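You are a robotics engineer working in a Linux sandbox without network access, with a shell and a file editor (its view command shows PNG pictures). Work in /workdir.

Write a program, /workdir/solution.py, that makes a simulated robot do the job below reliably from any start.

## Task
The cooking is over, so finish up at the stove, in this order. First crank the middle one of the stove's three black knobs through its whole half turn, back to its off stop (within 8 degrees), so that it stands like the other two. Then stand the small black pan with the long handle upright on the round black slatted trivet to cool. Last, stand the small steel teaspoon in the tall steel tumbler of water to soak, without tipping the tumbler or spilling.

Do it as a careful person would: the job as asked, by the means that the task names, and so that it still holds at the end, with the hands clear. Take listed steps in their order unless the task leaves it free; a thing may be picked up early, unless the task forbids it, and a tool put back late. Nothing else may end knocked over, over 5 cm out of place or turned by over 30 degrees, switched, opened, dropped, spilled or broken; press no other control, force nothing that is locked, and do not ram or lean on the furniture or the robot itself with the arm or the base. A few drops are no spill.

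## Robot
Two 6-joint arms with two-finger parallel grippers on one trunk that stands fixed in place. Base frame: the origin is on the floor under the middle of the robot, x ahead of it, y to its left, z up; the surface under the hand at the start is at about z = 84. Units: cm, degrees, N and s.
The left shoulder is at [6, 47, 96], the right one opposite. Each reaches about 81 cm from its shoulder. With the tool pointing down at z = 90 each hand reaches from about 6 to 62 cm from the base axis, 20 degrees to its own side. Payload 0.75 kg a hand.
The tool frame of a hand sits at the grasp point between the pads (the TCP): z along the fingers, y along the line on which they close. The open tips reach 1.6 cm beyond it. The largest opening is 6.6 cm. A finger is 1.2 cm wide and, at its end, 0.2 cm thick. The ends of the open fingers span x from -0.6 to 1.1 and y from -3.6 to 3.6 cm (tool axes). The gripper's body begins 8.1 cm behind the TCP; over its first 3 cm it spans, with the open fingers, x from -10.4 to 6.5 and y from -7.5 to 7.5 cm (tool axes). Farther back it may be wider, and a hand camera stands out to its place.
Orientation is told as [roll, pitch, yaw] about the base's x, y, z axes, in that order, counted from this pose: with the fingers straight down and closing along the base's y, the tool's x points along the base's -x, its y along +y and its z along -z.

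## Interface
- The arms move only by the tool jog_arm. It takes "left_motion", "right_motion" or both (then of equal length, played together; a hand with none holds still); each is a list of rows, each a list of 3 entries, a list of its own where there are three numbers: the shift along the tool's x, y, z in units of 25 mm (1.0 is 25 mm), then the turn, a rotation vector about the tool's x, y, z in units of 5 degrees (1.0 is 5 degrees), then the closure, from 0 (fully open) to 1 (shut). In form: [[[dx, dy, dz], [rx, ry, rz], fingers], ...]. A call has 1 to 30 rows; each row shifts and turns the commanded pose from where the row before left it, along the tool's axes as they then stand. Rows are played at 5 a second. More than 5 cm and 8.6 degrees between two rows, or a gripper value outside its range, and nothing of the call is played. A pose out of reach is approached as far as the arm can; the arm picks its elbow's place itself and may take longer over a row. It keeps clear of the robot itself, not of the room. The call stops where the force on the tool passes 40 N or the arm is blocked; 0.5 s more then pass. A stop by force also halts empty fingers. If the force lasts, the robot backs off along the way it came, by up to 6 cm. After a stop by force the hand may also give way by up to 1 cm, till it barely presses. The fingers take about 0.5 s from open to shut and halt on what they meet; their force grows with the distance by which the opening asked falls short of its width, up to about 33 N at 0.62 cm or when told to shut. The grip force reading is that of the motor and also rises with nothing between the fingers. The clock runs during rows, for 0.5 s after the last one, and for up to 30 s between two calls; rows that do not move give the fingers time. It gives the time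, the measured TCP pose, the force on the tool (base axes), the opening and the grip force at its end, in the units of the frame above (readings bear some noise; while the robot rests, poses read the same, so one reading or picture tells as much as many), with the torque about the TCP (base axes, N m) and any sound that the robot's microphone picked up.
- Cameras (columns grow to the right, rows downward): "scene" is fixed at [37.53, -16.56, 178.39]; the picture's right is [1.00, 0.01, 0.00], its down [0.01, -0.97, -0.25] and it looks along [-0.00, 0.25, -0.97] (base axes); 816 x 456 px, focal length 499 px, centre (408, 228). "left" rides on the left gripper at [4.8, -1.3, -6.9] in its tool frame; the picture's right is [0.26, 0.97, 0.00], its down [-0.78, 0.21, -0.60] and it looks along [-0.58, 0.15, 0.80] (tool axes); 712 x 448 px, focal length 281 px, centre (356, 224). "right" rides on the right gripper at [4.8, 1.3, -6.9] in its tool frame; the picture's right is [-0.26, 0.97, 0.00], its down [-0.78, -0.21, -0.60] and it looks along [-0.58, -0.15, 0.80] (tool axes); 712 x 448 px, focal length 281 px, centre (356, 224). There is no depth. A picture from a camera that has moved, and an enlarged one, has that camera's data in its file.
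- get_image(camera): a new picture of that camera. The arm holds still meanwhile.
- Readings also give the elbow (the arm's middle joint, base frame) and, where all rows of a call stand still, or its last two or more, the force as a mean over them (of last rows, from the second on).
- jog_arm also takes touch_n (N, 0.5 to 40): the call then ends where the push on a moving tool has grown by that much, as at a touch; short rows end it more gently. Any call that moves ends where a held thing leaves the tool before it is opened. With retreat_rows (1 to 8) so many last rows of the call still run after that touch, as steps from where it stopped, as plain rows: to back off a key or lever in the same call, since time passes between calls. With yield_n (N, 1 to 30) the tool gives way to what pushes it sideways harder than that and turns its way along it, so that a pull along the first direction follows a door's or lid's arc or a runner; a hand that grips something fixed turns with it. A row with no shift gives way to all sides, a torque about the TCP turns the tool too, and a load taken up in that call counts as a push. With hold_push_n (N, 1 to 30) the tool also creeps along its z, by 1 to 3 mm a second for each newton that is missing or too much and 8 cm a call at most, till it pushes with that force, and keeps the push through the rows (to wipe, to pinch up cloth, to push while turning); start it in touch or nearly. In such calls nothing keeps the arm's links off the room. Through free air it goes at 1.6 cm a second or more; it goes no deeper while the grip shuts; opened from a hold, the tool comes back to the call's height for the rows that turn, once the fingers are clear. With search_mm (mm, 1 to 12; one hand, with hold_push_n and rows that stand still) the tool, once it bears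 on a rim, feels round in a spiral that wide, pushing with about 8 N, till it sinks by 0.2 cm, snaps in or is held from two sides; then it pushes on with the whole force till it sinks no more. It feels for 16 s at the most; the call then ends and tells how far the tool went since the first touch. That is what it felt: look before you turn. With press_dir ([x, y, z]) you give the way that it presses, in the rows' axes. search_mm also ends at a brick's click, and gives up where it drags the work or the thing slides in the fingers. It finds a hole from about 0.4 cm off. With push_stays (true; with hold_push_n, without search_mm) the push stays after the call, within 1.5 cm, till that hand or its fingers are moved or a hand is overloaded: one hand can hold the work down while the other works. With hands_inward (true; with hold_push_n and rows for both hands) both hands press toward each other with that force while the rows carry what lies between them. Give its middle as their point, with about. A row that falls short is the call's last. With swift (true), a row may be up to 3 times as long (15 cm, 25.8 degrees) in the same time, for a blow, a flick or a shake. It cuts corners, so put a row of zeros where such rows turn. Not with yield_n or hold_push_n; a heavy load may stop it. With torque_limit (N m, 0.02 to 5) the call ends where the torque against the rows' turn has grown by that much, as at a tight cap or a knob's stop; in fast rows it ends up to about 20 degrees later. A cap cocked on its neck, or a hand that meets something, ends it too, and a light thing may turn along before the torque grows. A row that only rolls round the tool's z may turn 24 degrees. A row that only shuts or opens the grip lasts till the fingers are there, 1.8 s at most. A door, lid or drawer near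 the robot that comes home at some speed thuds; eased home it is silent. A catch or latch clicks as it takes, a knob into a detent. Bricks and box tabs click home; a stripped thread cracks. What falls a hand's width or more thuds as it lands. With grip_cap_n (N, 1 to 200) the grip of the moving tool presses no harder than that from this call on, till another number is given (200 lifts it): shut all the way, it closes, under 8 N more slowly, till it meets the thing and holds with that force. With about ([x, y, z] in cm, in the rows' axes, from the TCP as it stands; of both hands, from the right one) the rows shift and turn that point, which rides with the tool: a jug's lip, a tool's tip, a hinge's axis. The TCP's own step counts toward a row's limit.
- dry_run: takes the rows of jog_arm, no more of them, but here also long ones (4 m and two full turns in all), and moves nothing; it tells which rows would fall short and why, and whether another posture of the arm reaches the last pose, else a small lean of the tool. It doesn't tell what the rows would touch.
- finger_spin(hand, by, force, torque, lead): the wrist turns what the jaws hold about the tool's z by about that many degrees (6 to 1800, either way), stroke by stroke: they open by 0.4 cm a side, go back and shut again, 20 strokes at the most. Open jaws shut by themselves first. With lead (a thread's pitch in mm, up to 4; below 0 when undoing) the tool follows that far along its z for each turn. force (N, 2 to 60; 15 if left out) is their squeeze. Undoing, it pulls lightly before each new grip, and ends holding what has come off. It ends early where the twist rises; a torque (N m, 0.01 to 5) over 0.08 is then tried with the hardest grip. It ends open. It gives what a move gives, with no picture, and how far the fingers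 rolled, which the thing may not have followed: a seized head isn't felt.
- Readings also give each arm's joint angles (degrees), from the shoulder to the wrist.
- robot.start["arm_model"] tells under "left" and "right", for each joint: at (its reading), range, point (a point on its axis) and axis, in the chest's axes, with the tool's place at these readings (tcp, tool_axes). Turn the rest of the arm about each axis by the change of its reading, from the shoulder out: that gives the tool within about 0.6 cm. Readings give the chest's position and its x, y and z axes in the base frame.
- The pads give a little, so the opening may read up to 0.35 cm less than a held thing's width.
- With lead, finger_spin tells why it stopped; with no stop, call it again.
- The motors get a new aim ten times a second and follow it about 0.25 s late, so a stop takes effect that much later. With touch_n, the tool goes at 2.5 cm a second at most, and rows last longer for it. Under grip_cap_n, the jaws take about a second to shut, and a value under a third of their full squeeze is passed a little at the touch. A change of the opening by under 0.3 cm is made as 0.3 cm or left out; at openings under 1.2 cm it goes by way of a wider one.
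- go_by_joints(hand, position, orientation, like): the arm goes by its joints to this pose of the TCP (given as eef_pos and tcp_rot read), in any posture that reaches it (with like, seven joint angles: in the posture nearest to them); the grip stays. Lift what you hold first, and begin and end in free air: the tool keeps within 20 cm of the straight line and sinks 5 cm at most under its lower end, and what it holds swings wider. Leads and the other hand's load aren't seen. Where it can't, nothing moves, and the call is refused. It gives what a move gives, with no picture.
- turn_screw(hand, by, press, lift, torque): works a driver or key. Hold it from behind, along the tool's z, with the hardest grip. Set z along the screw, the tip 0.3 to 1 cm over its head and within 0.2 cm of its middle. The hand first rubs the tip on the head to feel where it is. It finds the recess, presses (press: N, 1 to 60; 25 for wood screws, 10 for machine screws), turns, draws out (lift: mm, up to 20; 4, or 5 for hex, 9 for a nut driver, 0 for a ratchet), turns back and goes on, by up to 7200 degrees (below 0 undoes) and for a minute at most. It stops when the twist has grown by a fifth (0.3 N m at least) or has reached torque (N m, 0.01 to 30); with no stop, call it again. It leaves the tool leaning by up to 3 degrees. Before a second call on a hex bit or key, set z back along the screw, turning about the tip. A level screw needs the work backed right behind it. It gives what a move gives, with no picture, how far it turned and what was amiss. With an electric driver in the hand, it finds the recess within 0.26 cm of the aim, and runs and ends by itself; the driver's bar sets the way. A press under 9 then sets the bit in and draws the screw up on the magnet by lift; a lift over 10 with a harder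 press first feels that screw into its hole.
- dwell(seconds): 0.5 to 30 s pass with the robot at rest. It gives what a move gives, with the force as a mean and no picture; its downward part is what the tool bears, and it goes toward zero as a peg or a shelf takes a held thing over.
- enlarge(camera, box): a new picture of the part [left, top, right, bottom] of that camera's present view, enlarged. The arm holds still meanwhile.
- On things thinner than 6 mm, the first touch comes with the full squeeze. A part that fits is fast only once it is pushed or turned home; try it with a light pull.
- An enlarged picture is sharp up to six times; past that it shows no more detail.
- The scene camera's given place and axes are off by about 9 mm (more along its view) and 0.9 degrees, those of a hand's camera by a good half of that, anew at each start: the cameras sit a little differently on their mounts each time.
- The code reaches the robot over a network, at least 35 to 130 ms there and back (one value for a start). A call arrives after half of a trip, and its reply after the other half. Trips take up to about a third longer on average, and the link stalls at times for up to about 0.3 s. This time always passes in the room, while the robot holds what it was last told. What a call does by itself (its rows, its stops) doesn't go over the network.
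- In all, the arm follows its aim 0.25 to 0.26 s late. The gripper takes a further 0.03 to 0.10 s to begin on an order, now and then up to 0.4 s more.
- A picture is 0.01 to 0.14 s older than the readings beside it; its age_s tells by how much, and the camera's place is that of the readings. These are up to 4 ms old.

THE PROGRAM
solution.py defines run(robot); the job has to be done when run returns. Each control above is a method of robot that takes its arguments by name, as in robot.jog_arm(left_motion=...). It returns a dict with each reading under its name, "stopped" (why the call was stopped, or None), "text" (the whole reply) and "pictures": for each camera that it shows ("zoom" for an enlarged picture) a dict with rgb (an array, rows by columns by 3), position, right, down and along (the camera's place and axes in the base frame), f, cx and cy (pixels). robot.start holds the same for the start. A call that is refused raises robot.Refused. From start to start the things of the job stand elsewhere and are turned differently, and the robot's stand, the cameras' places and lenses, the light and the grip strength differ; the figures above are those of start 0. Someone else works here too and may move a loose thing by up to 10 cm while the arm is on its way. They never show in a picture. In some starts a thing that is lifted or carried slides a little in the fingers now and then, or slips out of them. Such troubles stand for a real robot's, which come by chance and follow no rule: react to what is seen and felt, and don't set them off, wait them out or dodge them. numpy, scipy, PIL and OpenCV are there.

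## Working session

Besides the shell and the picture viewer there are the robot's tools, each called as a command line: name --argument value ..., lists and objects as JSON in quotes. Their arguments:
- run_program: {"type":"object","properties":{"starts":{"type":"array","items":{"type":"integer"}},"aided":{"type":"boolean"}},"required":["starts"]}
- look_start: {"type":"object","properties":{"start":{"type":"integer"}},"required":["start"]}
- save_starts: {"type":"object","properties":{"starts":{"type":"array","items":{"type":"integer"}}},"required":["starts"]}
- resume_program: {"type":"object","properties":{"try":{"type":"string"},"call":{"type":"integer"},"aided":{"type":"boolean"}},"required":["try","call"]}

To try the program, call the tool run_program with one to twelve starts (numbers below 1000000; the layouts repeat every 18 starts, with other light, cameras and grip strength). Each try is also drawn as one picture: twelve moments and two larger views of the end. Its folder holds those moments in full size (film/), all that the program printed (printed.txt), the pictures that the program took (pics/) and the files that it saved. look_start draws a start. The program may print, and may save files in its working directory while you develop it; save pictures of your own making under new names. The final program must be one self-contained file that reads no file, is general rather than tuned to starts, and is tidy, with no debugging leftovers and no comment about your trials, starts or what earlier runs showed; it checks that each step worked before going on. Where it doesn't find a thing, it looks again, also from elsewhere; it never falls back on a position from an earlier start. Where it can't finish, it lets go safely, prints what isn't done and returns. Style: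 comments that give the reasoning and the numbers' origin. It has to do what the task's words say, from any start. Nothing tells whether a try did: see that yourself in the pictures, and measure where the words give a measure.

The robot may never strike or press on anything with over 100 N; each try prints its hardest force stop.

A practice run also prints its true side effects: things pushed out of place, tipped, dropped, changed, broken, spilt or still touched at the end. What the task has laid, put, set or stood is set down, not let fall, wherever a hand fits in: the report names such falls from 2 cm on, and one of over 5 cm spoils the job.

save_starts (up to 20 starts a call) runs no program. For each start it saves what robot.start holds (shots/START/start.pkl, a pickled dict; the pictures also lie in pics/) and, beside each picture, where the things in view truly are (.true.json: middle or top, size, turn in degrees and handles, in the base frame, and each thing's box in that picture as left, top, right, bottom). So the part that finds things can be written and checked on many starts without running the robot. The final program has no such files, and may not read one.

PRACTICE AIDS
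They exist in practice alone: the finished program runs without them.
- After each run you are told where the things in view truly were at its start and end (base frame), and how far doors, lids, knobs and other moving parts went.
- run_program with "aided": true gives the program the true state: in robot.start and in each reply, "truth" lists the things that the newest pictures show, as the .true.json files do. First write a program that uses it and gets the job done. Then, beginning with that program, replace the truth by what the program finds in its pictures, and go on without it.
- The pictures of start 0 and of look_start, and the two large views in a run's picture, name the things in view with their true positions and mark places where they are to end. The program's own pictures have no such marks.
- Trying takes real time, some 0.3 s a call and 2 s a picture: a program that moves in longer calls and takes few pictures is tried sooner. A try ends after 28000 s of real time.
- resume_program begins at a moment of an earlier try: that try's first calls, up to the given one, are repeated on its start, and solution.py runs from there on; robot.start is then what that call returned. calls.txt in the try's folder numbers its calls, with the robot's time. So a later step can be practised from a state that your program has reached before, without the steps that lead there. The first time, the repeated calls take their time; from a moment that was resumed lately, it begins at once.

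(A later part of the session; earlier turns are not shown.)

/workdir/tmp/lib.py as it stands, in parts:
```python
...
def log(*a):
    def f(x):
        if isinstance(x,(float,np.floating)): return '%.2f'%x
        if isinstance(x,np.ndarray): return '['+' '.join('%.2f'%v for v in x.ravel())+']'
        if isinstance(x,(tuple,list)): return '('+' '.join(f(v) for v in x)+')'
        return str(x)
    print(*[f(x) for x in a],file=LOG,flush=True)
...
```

```bash
cd /workdir; cat > dev/lg.sh <<'EOF'
#!/bin/bash
# short log of a run
grep -v " move \| look \|^find\| swing \|^handle\|^survey\|fingers \[\|^knob \|^left T\|^laid\|^opened\|^see pan\|^watch" runs/$1/log.txt | sed 's/T:tumbler \(\[[^]]*\]\).*/tum \1/; s/T:spoon//; s/T:pan//' | cut -c1-${2:-200}
EOF
chmod +x dev/lg.sh; dev/lg.sh 024_start13 | grep -v "^held pan" | head -90
```

```text
inspect TRUE 180.00
stroke 0.06 38 True (0 33) gap 4.05 11.80
turned 4.67 F (-14.70 6.30 -0.20) T (-0.13 -0.75 0.20) TRUE 144.60
inspect TRUE 144.60
stroke -55.66 38 False (0 33) gap 2.43 12.00
turned 2.16 F (-9.10 3.10 0.20) T (-0.12 -0.22 0.27) TRUE 60.80
inspect TRUE 60.80
stroke -58.97 12.00 True (0 33) gap 4.89 12.40
turned 4.35 F (-0.70 0.80 -0.10) T (0.09 0.02 0.93) TRUE 0.70
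inspect TRUE 0.70
pan plan 0 left (-1 0)
gripped 0.62 0.54 [-0.03 -0.57 0.00] -89.36  [42.4, 4.6, 87.3] yaw -88.0 tilt 0 z [84.0, 90.7] tum [44.0, -12.0, 89.2]
trivet at hover ([0.07 0.00 0.00] 0.50)
set down [0.58 -0.60 1.28]  [42.9, 33.2, 91.3] yaw 5.0 tilt 13 z [85.1, 97.4]
soak plan [52.38 2.71 84.00] -89.66 2 right 0
lay plan 1.12 0.22 left (0 30 0 45) [36.13 7.48 84.00] 20.00 1.60
see spoon 0.79 [0.02 -0.11 0.00] -89.45 4.05  [55.0, 0.0, 84.7] yaw -90.0 tilt 0 z [84.0, 85.4]
see spoon 0.78 [0.02 0.27 0.00] -89.44 4.34  [55.0, 0.0, 84.7] yaw -90.0 tilt 0 z [84.0, 85.4]
swung [0.10 0.03 0.27]  [51.1, -1.5, 84.7] yaw -52.0 tilt 18 z [83.6, 85.9]
see spoon 0.71 [-0.03 -0.03 0.08] -52.10 12.34  [51.1, -1.5, 84.7] yaw -52.0 tilt 18 z [83.6, 85.9]
see spoon 0.63 [0.08 0.06 0.02] -52.31 14.16  [51.1, -1.5, 84.7] yaw -52.0 tilt 18 z [83.6, 85.9]
spoon gripped 0.62 [0.16 -0.12 0.28]  [51.3, -1.4, 84.7] yaw -50.0 tilt 17 z [83.6, 85.9]
lifted 0.62  [51.1, -1.4, 85.7] yaw -51.0 tilt 17 z [84.4, 86.9]
carried 0.62  [41.2, 8.7, 86.2] yaw 23.0 tilt 16 z [85.0, 87.4]
soak plan [35.76 7.30 84.00] 20.90 0.00 right 0
see spoon 0.77 [0.10 0.21 0.00] 22.34 12.11  [41.6, 8.9, 84.7] yaw 22.0 tilt 18 z [83.6, 85.9]
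see spoon 0.78 [-0.04 0.09 0.02] 21.93 11.61  [41.6, 8.9, 84.7] yaw 22.0 tilt 18 z [83.6, 85.9]
spoon gripped 0.62 [-0.00 0.06 0.34]  [41.7, 8.9, 84.7] yaw 23.0 tilt 17 z [83.6, 85.9]
lifted 0.62  [39.8, 7.9, 89.5] yaw 24.0 tilt 17 z [88.3, 90.8]
see tumbler 0.62 0.64 [0.14 -0.09 0.00]  [36.0, -12.2, 105.8] yaw -40.0 tilt 92 z [98.7, 112.8]
hanging 0.62 ((0.46 [0.79 0.53 14.47] [-0.00 1.57 0.00]))  [44.6, -11.8, 105.0] yaw -61.0 tilt 92 z [98.0, 112.1]
hanging 0.62 ((0.49 [-0.08 0.27 13.92] [-0.00 1.59 0.00]))  [44.1, -12.2, 104.4] yaw -98.0 tilt 91 z [97.4, 111.5]
down 0.62 [0.15 0.15 0.71] (4.60 7.30 2.80)  [44.4, -12.4, 91.4] yaw -90.0 tilt 91 z [84.3, 98.4] tum [44.0, -12.0, 89.2]
end  [46.1, -12.8, 91.2] yaw 178.0 tilt 77 z [84.1, 98.2] tum [44.0, -12.0, 89.2]
TROUBLE the tumbler is no longer where it was seen
soak plan [53.36 52.61 84.00] -32.48 2 right 0
lay plan 1.43 0.11 left (5 20 0 0) [37.54 8.81 84.00] 60.00 10
see spoon 0.48 [0.78 -1.24 0.02] -31.56 -11.42  [46.1, -12.8, 91.2] yaw 178.0 tilt 77 z [84.1, 98.2]
TROUBLE the spoon is no longer where it was seen
soak plan [54.61 52.56 84.00] -37.35 2 right 0
lay plan 1.55 0.22 left (5 20 0 0) [37.54 8.81 84.00] 60.00 10
see spoon 0.48 [0.80 -1.74 -0.03] -28.48 5.06  [46.1, -12.8, 91.2] yaw 178.0 tilt 77 z [84.1, 98.2]
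TROUBLE the spoon is no longer where it was seen
soak plan [53.10 52.09 84.00] -28.47 2 right 0
lay plan 1.47 0.15 left (5 20 0 0) [37.54 8.81 84.00] 60.00 10
see spoon 0.46 [1.26 -0.75 0.00] -28.70 1.81  [46.1, -12.8, 91.2] yaw 178.0 tilt 77 z [84.1, 98.2]
TROUBLE the spoon is no longer where it was seen
soak plan [54.46 52.16 84.00] -32.95 2 right 0
lay plan 1.55 0.22 left (5 20 0 0) [37.54 8.81 84.00] 60.00 10
see spoon 0.49 [0.98 -1.08 -0.01] -30.31 11.59  [46.1, -12.8, 91.2] yaw 178.0 tilt 77 z [84.1, 98.2]
TROUBLE the spoon is no longer where it was seen
soak plan [53.86 51.64 84.00] -29.16 2 right 0
lay plan 1.67 0.29 left (5 20 0 0) [37.54 8.81 84.00] 60.00 10
see spoon 0.48 [1.57 -0.68 0.01] -29.77 9.36  [46.1, -12.8, 91.2] yaw 178.0 tilt 77 z [84.1, 98.2]
TROUBLE the spoon is no longer where it was seen
soak plan [53.46 51.93 84.00] -29.04 2 right 0
lay plan 1.57 0.21 left (5 20 0 0) [37.54 8.81 84.00] 60.00 10
see spoon 0.45 [1.19 -0.89 0.00] -29.59 -3.58  [46.1, -12.8, 91.2] yaw 178.0 tilt 77 z [84.1, 98.2]
TROUBLE the spoon is no longer where it was seen
```

```bash
cd /workdir && grep "^held pan\|^watch\|^see pan\|^opened" runs/024_start13/log.txt | cut -c1-200; grep -A22 "TROUBLE the tumbler" runs/024_start13/log.txt | grep "find\|survey" | cut -c1-220 | head; grep "^watch" runs/024_start{1,3,6}/log.txt
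```

```text
see pan 0.69 [0.04 0.08 0.00] False T:pan [42.0, 3.2, 87.3] yaw -90.0 tilt 0 z [84.0, 90.7]
see pan 0.71 [-0.06 -0.15 0.00] False T:pan [42.0, 3.2, 87.3] yaw -90.0 tilt 0 z [84.0, 90.7]
held pan 130.10 0.66 [39.14 9.78 84.71] [0.00 2.65 2.09] tilt 2.80 -87.38 gap 0.59 T:pan [42.6, 4.4, 87.7] yaw -86.0 tilt 3 z [83.6, 91.8]
held pan 132.70 0.66 [39.03 9.69 87.33] [0.00 2.66 2.07] tilt 0.22 -89.35 gap 0.59 T:pan [42.3, 4.5, 90.6] yaw -88.0 tilt 1 z [87.0, 94.1]
held pan 136.20 0.63 [37.12 17.94 87.37] [0.00 3.44 2.29] tilt 0.68 -78.47 gap 0.41 T:pan [41.4, 12.4, 90.2] yaw -77.0 tilt 6 z [85.6, 94.9]
held pan 139.50 0.60 [35.18 25.91 87.49] [0.00 3.97 3.19] tilt 0.43 -45.32 gap 0.38 T:pan [42.7, 22.0, 90.3] yaw -43.0 tilt 7 z [85.3, 95.3]
held pan 142.60 0.50 [33.25 33.02 87.46] [-0.00 4.05 3.04] tilt 0.11 0.11 gap 0.38 T:pan [42.5, 33.5, 90.4] yaw 3.0 tilt 7 z [85.4, 95.4]
opened T:pan [43.6, 33.3, 89.1] yaw 5.0 tilt 0 z [85.8, 92.5] T:trivet [38.0, 33.0, 84.9] yaw -90.0 tilt 0 z [84.0, 85.8]
watch tumbler 0.60 [-0.00 0.36 0.00]
watch tumbler 0.58 [-0.14 0.46 0.00]
watch tumbler 0.52 [0.00 0.34 0.00]
find (([34.37 33.02] 0.77) ([35.60 32.64] 0.41))
find (([35.44 32.99] 0.44) ([32.84 30.51] 0.26))
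find (([41.19 -12.88] 0.73) ([62.98 -1.95] 0.34))
find (([57.90 -3.98] 0.46) ([56.75 49.96] 0.44))
survey ((pan ([34.74 32.91 85.80] 4.50 0.83)) (trivet ([35.44 32.99 84.00] 0.00 0.44)) (tumbler ([41.19 -12.88 84.00] 0.00 0.73)) (spoon None))
find (([63.99 12.21] 0.51) ([65.67 28.34] 0.47))
find (([58.58 -21.80] 0.50) ([64.12 -18.23] 0.49))
find (([59.67 37.15] 0.46) ([73.25 23.42] 0.45))
runs/024_start1/log.txt:watch tumbler 0.84 [-0.09 0.33 0.00]
runs/024_start1/log.txt:watch tumbler 0.74 [-0.12 0.36 0.00]
runs/024_start3/log.txt:watch tumbler 0.84 [-0.24 0.19 0.00]
runs/024_start3/log.txt:watch tumbler 0.74 [-0.26 0.26 0.00]
runs/024_start6/log.txt:watch tumbler 0.94 [1.53 0.66 0.00]
runs/024_start6/log.txt:watch tumbler 0.94 [1.55 0.65 0.00]
runs/024_start6/log.txt:watch tumbler 0.87 [1.56 0.83 0.00]
```

```bash
cd /workdir && dev/lg.sh 024_start1 170 | grep -v "^inspect\|^see spoon 0.[678]"; echo; dev/lg.sh 024_start6 170 | tail -8
```

```text
stroke 0.14 38 True (-2 33) gap 4.12 12.60
turned 4.68 F (-2.60 -3.90 0.00) T (-0.02 -0.61 0.71) TRUE 143.00
stroke -54.15 38 False (-2 33) gap 3.64 12.40
stroke -54.02 38 False (-2 33) gap 3.65 12.70
stroke -53.91 38 False (-2 33) gap 3.63 12.10
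stroke -53.84 38 False (-2 33) gap 3.63 12.10
stroke -53.85 38 False (-2 33) gap 3.42 13.60
stroke -53.38 38 False (-2 33) gap 3.32 13.30
stroke -53.25 38 False (-2 33) gap 3.44 13.10
stroke -53.46 38 False (-2 33) gap 3.29 13.80
stroke -53.17 38 False (-2 33) gap 3.43 14.40
TROUBLE the knob is still 143 degrees from its stop
stroke -52.90 38 False (0 30) gap 3.26 11.60
stroke -52.96 38 False (0 30) gap 3.14 13.70
stroke -52.90 38 False (0 30) gap 3.12 12.50
stroke -52.79 38 False (0 30) gap 2.38 15.40
turned 2.21 F (-6.70 1.60 1.00) T (0.03 -0.25 0.49) TRUE 57.80
stroke -57.59 12.00 True (0 30) gap 4.84 12.60
turned 4.35 F (-4.00 2.30 -1.70) T (-0.63 0.05 0.61) TRUE -0.00
pan plan 0 left (-1 0)
gripped 0.57 0.89 [0.06 -0.34 0.00] -88.04  [41.9, 5.0, 87.3] yaw -91.0 tilt 0 z [84.0, 90.7] tum [44.0, -12.0, 89.2]
held pan 422.10 0.92 [42.98 9.65 84.91] [-0.00 1.14 1.54] tilt 1.24 -86.53 gap 0.57  [42.2, 5.0, 88.1] yaw -89.0 tilt 2 z [84.4, 91.8]
held pan 424.40 0.93 [42.76 9.59 87.50] [-0.00 1.17 1.58] tilt 0.14 -88.05 gap 0.57  [41.8, 4.9, 90.8] yaw -91.0 tilt 1 z [87.3, 94.2]
held pan 427.70 0.91 [41.66 17.05 86.79] [-0.00 1.19 1.62] tilt 0.84 -76.61 gap 0.57  [40.9, 12.8, 90.6] yaw -80.0 tilt 1 z [87.1, 94.1]
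held pan 431.10 0.87 [37.90 24.99 87.93] [-0.00 1.20 1.63] tilt 0.87 -46.76 gap 0.57  [40.9, 21.9, 91.4] yaw -49.0 tilt 1 z [88.0, 94.8]
held pan 434.20 0.70 [36.95 31.88 87.20] [-0.00 1.20 1.63] tilt 0.82 1.09 gap 0.57  [42.0, 32.2, 91.1] yaw -3.0 tilt 1 z [87.7, 94.6]
trivet at hover ([0.03 0.00 0.00] 0.71)
set down [-0.09 0.07 -0.24]  [41.9, 32.2, 89.3] yaw -3.0 tilt 0 z [85.9, 92.8]
soak plan [55.94 1.95 84.00] -89.38 2 right 0
lay plan 1.24 0.17 left (0 40 0 45) [39.84 3.64 84.00] 20.00 1.60
see spoon 0.35 [0.22 0.61 0.06] -89.92 -22.84  [50.8, 4.2, 84.7] yaw -90.0 tilt 18 z [83.6, 85.9]
TROUBLE the spoon is no longer where it was seen
soak plan [51.78 6.15 84.00] -90.50 2 right 0
lay plan 0.50 0.02 left (0 30 0 0) [39.84 3.64 84.00] 20.00 1.60
spoon gripped 0.66 [0.14 -0.03 0.18]  [51.1, 4.1, 84.7] yaw -87.0 tilt 16 z [83.6, 85.8]
lifted 0.66  [51.0, 4.3, 85.9] yaw -87.0 tilt 16 z [84.8, 87.1]
carried 0.64  [41.2, 4.6, 86.4] yaw 21.0 tilt 18 z [85.0, 87.9]
soak plan [39.87 3.49 84.00] 37.96 0.14 right 0
spoon gripped 0.64 [0.19 -0.04 0.14]  [41.6, 6.8, 84.7] yaw 41.0 tilt 17 z [83.6, 85.9]
lifted 0.64  [40.1, 5.5, 89.7] yaw 41.0 tilt 18 z [88.6, 90.9]
see tumbler 0.63 0.66 [0.08 0.11 0.00]  [35.7, -12.0, 105.5] yaw -66.0 tilt 92 z [98.4, 112.5]
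hanging 0.63 ((0.33 [-0.26 0.27 14.65] [-0.00 -2.16 0.00]))  [44.1, -12.0, 105.3] yaw -70.0 tilt 92 z [98.2, 112.3]
down 0.15 [0.31 -0.01 0.85] (-0.50 -3.20 0.10)  [44.0, -12.4, 91.3] yaw -94.0 tilt 101 z [84.3, 98.3] tum [44.0, -12.0, 89.2]
end  [43.6, -10.4, 90.8] yaw -84.0 tilt 117 z [84.2, 97.3] tum [44.0, -12.0, 89.2]
stands [0.22 0.43 0.63 0.29 0.90 0.25 0.86 0.26 0.46 0.24 0.23 0.04 0.26 0.90 0.26 0.83]

spoon gripped 0.14 [-0.01 0.04 0.16]  [41.5, 4.3, 85.3] yaw 34.0 tilt 92 z [83.0, 87.5]
lifted 0.14  [39.7, 3.2, 90.4] yaw 33.0 tilt 92 z [88.2, 92.7]
see tumbler 0.14 0.87 [-1.95 0.09 0.00]  [35.4, -17.9, 105.8] yaw -115.0 tilt 100 z [98.7, 112.8]
hanging 0.14 ((0.52 [-0.19 -1.70 14.63] [88.13 3.27 13.80]) (0.33 [-1.14 1.39 14.75] [-93.13 -1.08 -17.49]))  [42.6, -17.5, 105.5] yaw -116.0 tilt 101 z [98.5, 112.6]
hanging 0.14 ((0.65 [-0.17 -0.08 13.82] [88.13 3.27 13.80]) (0.39 [-1.41 3.05 14.37] [-83.95 -3.67 -18.65]))  [41.9, -16.0, 104.8] yaw -89.0 tilt 100 z [97.8, 111.8]
down 0.14 [0.50 0.08 0.94] (1.60 1.90 0.90)  [42.2, -15.6, 91.6] yaw -89.0 tilt 100 z [84.6, 98.5] tum [42.4, -16.7, 89.6]
end  [45.1, -15.6, 91.0] yaw -143.0 tilt 98 z [83.9, 98.0] tum [44.1, -16.9, 89.2]
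stands [0.66 0.34 0.81 0.34 0.49 0.26 0.37 0.28 0.35 0.20 0.06 0.83 0.19 0.52 0.29 0.40]
```

```bash
cd /workdir && wc -l src/*.py && cat src/a_head.py src/b_kin.py src/c_view.py
```

```text
   81 src/a_head.py
   64 src/b_kin.py
  144 src/c_view.py
  212 src/d_arm.py
   76 src/e_knobfind.py
  135 src/f_things.py
  154 src/g_kitchen.py
   96 src/h_knob.py
  152 src/i_pan.py
  325 src/j_spoon.py
   33 src/z_run.py
 1472 total
"""Finish up at the stove: middle knob off, pan onto the trivet, teaspoon into the tumbler.

The arms are soft and their readings are some degrees off, so nothing is done on readings alone.
The scene camera gives a plan of the counter. Each picture of a hand camera is matched to the
counter's grain in that plan, which tells where the hand really is, and the things are found in
the same pictures by their outlines. All places are in the plan's frame (nearly the base frame),
in cm and degrees. The sizes of the things and of the fingers were measured in enlarged pictures.
"""
import copy
import itertools

import cv2
import numpy as np
from scipy.ndimage import map_coordinates
from scipy.optimize import least_squares
from scipy.spatial.transform import Rotation

COUNTER = 84.0                     # height of the work surface, from the robot's description
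X, Y, UP = np.eye(3)
ORIGIN = np.zeros(3), np.eye(3)    # a pose is a place and a matrix of axes
DOWN = np.diag([-1.0, 1.0, -1.0])  # the tool's axes at roll, pitch and yaw 0


class Trouble(Exception):
    """An attempt cannot go on; the text says why."""


# ---------------------------------------------------------------------------------- geometry

def unit(v):
    return np.asarray(v, float) / np.linalg.norm(v)


def rotation(vector):
    """The matrix of a rotation vector in degrees (or of a stack of them)."""
    return Rotation.from_rotvec(vector, degrees=True).as_matrix()


def rotation_vector(matrix):
    return Rotation.from_matrix(matrix).as_rotvec(degrees=True)


def heading(azimuth, dip=0.0):
    """The unit vector at this azimuth (from x toward y), pointing dip below the level."""
    a, d = np.radians([azimuth, dip])
    return np.array([np.cos(a) * np.cos(d), np.sin(a) * np.cos(d), -np.sin(d)])


def azimuth_of(v):
    return np.degrees(np.arctan2(v[1], v[0]))


def wrapped(degrees):
    return (degrees + 180) % 360 - 180


def level_distance(a, b):
    return np.linalg.norm((np.asarray(a) - b)[..., :2], axis=-1)


def pointing(azimuth, dip, roll=0.0):
    """Tool axes with the fingers along that heading; at roll 0 the camera is underneath."""
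    z, y = heading(azimuth, dip), heading(azimuth + 90)
    return np.column_stack([np.cross(y, z), y, z]) @ rotation(roll * UP)


def circle(centre, radius, count=24):
    return centre + radius * np.array([heading(a) for a in np.arange(count) * 360 / count])


def climb(score, mean, spread, samples, rounds):
    """The best point of a bumpy score(points, round): sample, keep the best, narrow down."""
    random = np.random.default_rng(0)
    covariance = np.diag(np.square(spread))
    for index in range(rounds):
        points = random.multivariate_normal(mean, covariance, samples)
        best = points[np.argsort(-score(points, index))[:samples // 15]]
        mean, covariance = best.mean(0), 0.8 * np.cov(best.T) + 0.2 * covariance
    return mean


# -------------------------------------------------------------------------------- kinematics

# From robot.start["arm_model"]: shoulder to elbow, elbow to wrist, wrist to TCP, and the angle
# by which the elbow stands off the upper arm's axis. The third of the seven joints stays at 0.
UPPER_ARM, FOREARM, HAND, ELBOW_OFFSET = 30.59, 30.0, 20.0, 11.25
JOINT_RANGE = np.array([[-175, -104, 2, -170, -105, -165], [175, 70, 178, 170, 126, 165]])
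SIDES = {"left": 1, "right": -1}


def shoulder(side):
    return np.array([6.0, 47.0 * SIDES[side], 96.0])


def stretch(side, place, axes):
    """How far the wrist is from the shoulder; the straight arm has 60.6 cm."""
    return np.linalg.norm(place - HAND * axes[:, 2] - shoulder(side))


def joints_for(side, place, axes):
    """The six joint angles for a pose, with the elbow up and the wrist bent the positive way."""
    wrist = place - HAND * axes[:, 2] - shoulder(side)
    span = min(np.linalg.norm(wrist), UPPER_ARM + FOREARM - 1e-3)
    line = np.degrees(np.arctan2(np.hypot(wrist[0], wrist[1]), wrist[2]))
    upper, fore = (np.degrees(np.arccos((a * a + span * span - b * b) / (2 * a * span)))
                   for a, b in ((UPPER_ARM, FOREARM), (FOREARM, UPPER_ARM)))
    swing, lift = azimuth_of(wrist), line - upper - ELBOW_OFFSET
    forearm = rotation(swing * UP) @ rotation((line + fore) * Y)
    twist, bend, roll = Rotation.from_matrix(forearm.T @ axes).as_euler("ZYZ", degrees=True)
    mirror = -SIDES[side]
    return np.array([mirror * swing, lift, line + fore - lift, mirror * twist, bend, mirror * roll])


def pose_for(side, joints):
    swing, lift, elbow, twist, bend, roll = joints
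    mirror = -SIDES[side]
    plane = rotation(mirror * swing * UP)
    upper, fore = plane @ rotation((lift + ELBOW_OFFSET) * Y), plane @ rotation((lift + elbow) * Y)
    axes = fore @ Rotation.from_euler("ZYZ", [mirror * twist, bend, mirror * roll], degrees=True).as_matrix()
    return shoulder(side) + UPPER_ARM * upper[:, 2] + FOREARM * fore[:, 2] + HAND * axes[:, 2], axes


def lags(side, joints):
    """By how many degrees each joint trails its command while it falls, and while it rises.

    Read off the joint angles after moves either way. The shoulder's sag and friction grow with
    the lever of the arm's weight, for which the middle of the hand stands here.
    """
    place, axes = pose_for(side, joints)
    lever = level_distance(place - HAND / 2 * axes[:, 2], shoulder(side))
    return np.array([[-0.17, -0.25 - 0.045 * lever, -0.8, -0.3, -0.25, -0.33],
                     [0.17, 0.4 - 0.012 * lever, 0.08, 0.3, 0.25, 0.28]])


def strain(side, place, axes):
    """0 for a comfortable pose, 1 or more for one that is not to be used.

    A nearly straight elbow shows its friction as a force that stops calls, a nearly straight
    wrist whirls its two rolling joints, and every joint needs room for corrections.
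    """
    joints = joints_for(side, place, axes)
    room = np.minimum(joints - JOINT_RANGE[0], JOINT_RANGE[1] - joints).min()
    return max(0, (stretch(side, place, axes) - 55) / 4, (25 - joints[4]) / 15, (16 - room) / 10)


# ---------------------------------------------------------------------------------- pictures

def blur(image, sigma):
    return cv2.GaussianBlur(image, (0, 0), sigma)


def masked_blur(image, valid, sigma):
    weight = valid.astype(np.float32)
    return blur(image * weight, sigma) / (blur(weight, sigma) + 1e-4)


def pick(image, pixels):
    """The image's values at any array of (column, row) pairs."""
    return map_coordinates(image, np.moveaxis(pixels, -1, 0)[::-1], order=1, mode="nearest")


class View:
    """A picture with its camera. Brightness is kept as a logarithm, so exposure drops out."""

    def __init__(self, picture):
        self.rgb = np.asarray(picture["rgb"], np.float32)
        self.grey = np.log(self.rgb.mean(2) + 8)
        self.clear = np.ones_like(self.grey)
        self.place = np.array(picture["position"], float)
        self.axes = np.column_stack([picture["right"], picture["down"], picture["along"]])
        self.focal = picture["f"]
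        self.centre = np.array([picture["cx"], picture["cy"]]) - 0.5

    def pixels(self, points):
        local = (points - self.place) @ self.axes
        return np.clip(self.centre + self.focal * local[..., :2] / np.maximum(local[..., 2:], 1e-2), -2e4, 2e4)

    def ray(self, pixel):
        return unit(self.axes @ np.append((pixel - self.centre) / self.focal, 1))

    def hide(self, points):
        """Leave out what the hull of these points covers."""
        ahead = points[(points - self.place) @ self.axes[:, 2] > 0.5]
        if len(ahead) > 2:
            cv2.fillConvexPoly(self.clear, cv2.convexHull(self.pixels(ahead).astype(np.int32)), 0)

    def sample(self, points):
        """The brightness at a grid of points, and where it is seen."""
        pixels = self.pixels(points).astype(np.float32)
        return (cv2.remap(self.grey, pixels, None, cv2.INTER_LINEAR),
                cv2.remap(self.clear, pixels, None, cv2.INTER_LINEAR) > 0.99)


def plane_grid(box, height, cell):
    """Points on a level plane; box is (least x, least y, most x, most y), rows run along x."""
    x, y = np.meshgrid(np.arange(box[0], box[2], cell), np.arange(box[1], box[3], cell), indexing="ij")
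    return np.stack([x, y, np.full_like(x, height)], -1)


def scene_view(robot):
    """The scene camera's picture at twice its size, put together from its enlarged quarters."""
    plain = robot.get_image(camera="scene")["pictures"]["scene"]
    height, width = (size // 2 for size in plain["rgb"].shape[:2])
    whole = np.zeros((4 * height, 4 * width, 3), np.float32)
    for top, left in itertools.product((0, height), (0, width)):
        part = robot.enlarge(camera="scene", box=[left, top, left + width, top + height])["pictures"]["zoom"]["rgb"]
        gain = np.median(plain["rgb"][top:top + height, left:left + width]) / max(np.median(part), 1)  # each has its own exposure
        whole[2 * top:2 * (top + height), 2 * left:2 * (left + width)] = np.where(part > 240, part, part * gain)
    return View({**plain, "rgb": whole, "f": 2 * plain["f"], "cx": 2 * plain["cx"], "cy": 2 * plain["cy"]})


class Plan:
    """The counter's grain from above, against which the hand cameras find their true pose."""

    BOX = (24, -45, 80, 55)  # the part of the counter that the hands reach
    CELL = 0.125             # about one pixel of a twice enlarged scene picture
    PATCH = 14               # half a patch, in cells: 3.6 cm hold a few streaks of the grain

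    def __init__(self, view):
        self.points = plane_grid(self.BOX, COUNTER, self.CELL)
        self.grain = self.grain_of(*view.sample(self.points), 0.9)

    @staticmethod
    def grain_of(grey, seen, fineness):
        """Fine detail at even contrast; glare (over 225 of 255) shows no grain."""
        seen = seen & (grey < np.log(225 + 8))
        detail = masked_blur(grey, seen, fineness) - masked_blur(grey, seen, 4)
        contrast = np.sqrt(masked_blur(detail * detail, seen, 8) + 0.02 ** 2)
        return np.tanh(detail / contrast / 1.5) * seen

    def matches(self, view, reach, fineness):
        """Patches of counter in the view, each with its likeness to the plan at every offset."""
        grey, seen = view.sample(self.points)
        distance = np.linalg.norm(self.points - view.place, axis=-1)
        seen &= (distance < 42) & (view.place[2] - COUNTER > 0.22 * distance)  # farther or flatter is a smear
        grain, half = self.grain_of(grey, seen, fineness), self.PATCH
        cover = cv2.blur((grain * self.grain != 0).astype(np.float32), (2 * half + 1,) * 2)
        cells = np.argwhere(cover[half:-half:half, half:-half:half] > 0.6) * half + half
        cells = cells[np.random.default_rng(0).permutation(len(cells))[:160]]
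        padded, surfaces = np.pad(self.grain, reach), []
        for i, j in cells:
            patch = grain[i - half:i + half + 1, j - half:j + half + 1]
            window = padded[i - half:i + half + 1 + 2 * reach, j - half:j + half + 1 + 2 * reach]
            energy = cv2.matchTemplate(window * window, np.ones_like(patch), cv2.TM_CCORR).clip(20)
            likeness = cv2.matchTemplate(window, patch, cv2.TM_CCORR) / np.sqrt(energy * np.sum(patch * patch) + 1e-3)
            surfaces.append(np.maximum(likeness, 0) ** 2)
        return self.points[cells[:, 0], cells[:, 1]], np.array(surfaces)

    def register(self, view, pivot, cm, degrees):
        """The shift and the turn about pivot that lay the view on the plan, or None.

        cm and degrees say how wrong the view's pose may be. A streak fixes a patch only across
        itself, so no patch is matched alone: the pose is sought that suits all of them at once.
        """
        spread = np.repeat([cm, degrees], 3)
        place, axes, best = view.place, view.axes, np.zeros(6)
        for narrowing in (1, 0.35, 0.12):
            reach = int(narrowing * 2 * (cm + 25 * np.radians(degrees)) / self.CELL) + 3
            points, surfaces = self.matches(view, reach, 1.3 if narrowing == 1 else 0.9)
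            if len(points) < 10:
                break
            rays = (points - view.place) @ view.axes

            def likeness(poses, stack):
                turns = rotation(poses[:, 3:])
                eyes = (pivot + poses[:, :3] + turns @ (place - pivot))[:, None]
                ways = rays @ (turns @ axes).transpose(0, 2, 1)
                hits = eyes[..., :2] + ways[..., :2] * (COUNTER - eyes[..., 2:]) / np.minimum(ways[..., 2:], -1e-3)
                rows, columns = np.moveaxis((hits - points[:, :2]) / self.CELL + reach, -1, 0)
                patches = np.broadcast_to(np.arange(len(points)), rows.shape)
                return map_coordinates(stack, [patches, rows, columns], order=1)

            def score(poses, index):
                smear = reach / 12 * 0.7 ** index
                stack = np.array([blur(s, smear) for s in surfaces]) if smear > 0.5 else surfaces
                return likeness(poses, stack).sum(1) - 0.15 * np.square(poses / spread).sum(1)

            best = climb(score, best, spread * narrowing, 1500 if narrowing == 1 else 450, 14)
            turn = rotation(best[3:])
            view.place, view.axes = pivot + best[:3] + turn @ (place - pivot), turn @ axes
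        else:
            fits = likeness(best[None], surfaces)[0]
            self.quality = len(fits), fits.mean(), (fits > 0.3).sum()
            if (fits > 0.3).sum() >= max(6, 0.2 * len(fits)):
                return best[:3], turn
        view.place, view.axes = place, axes
        return None
```

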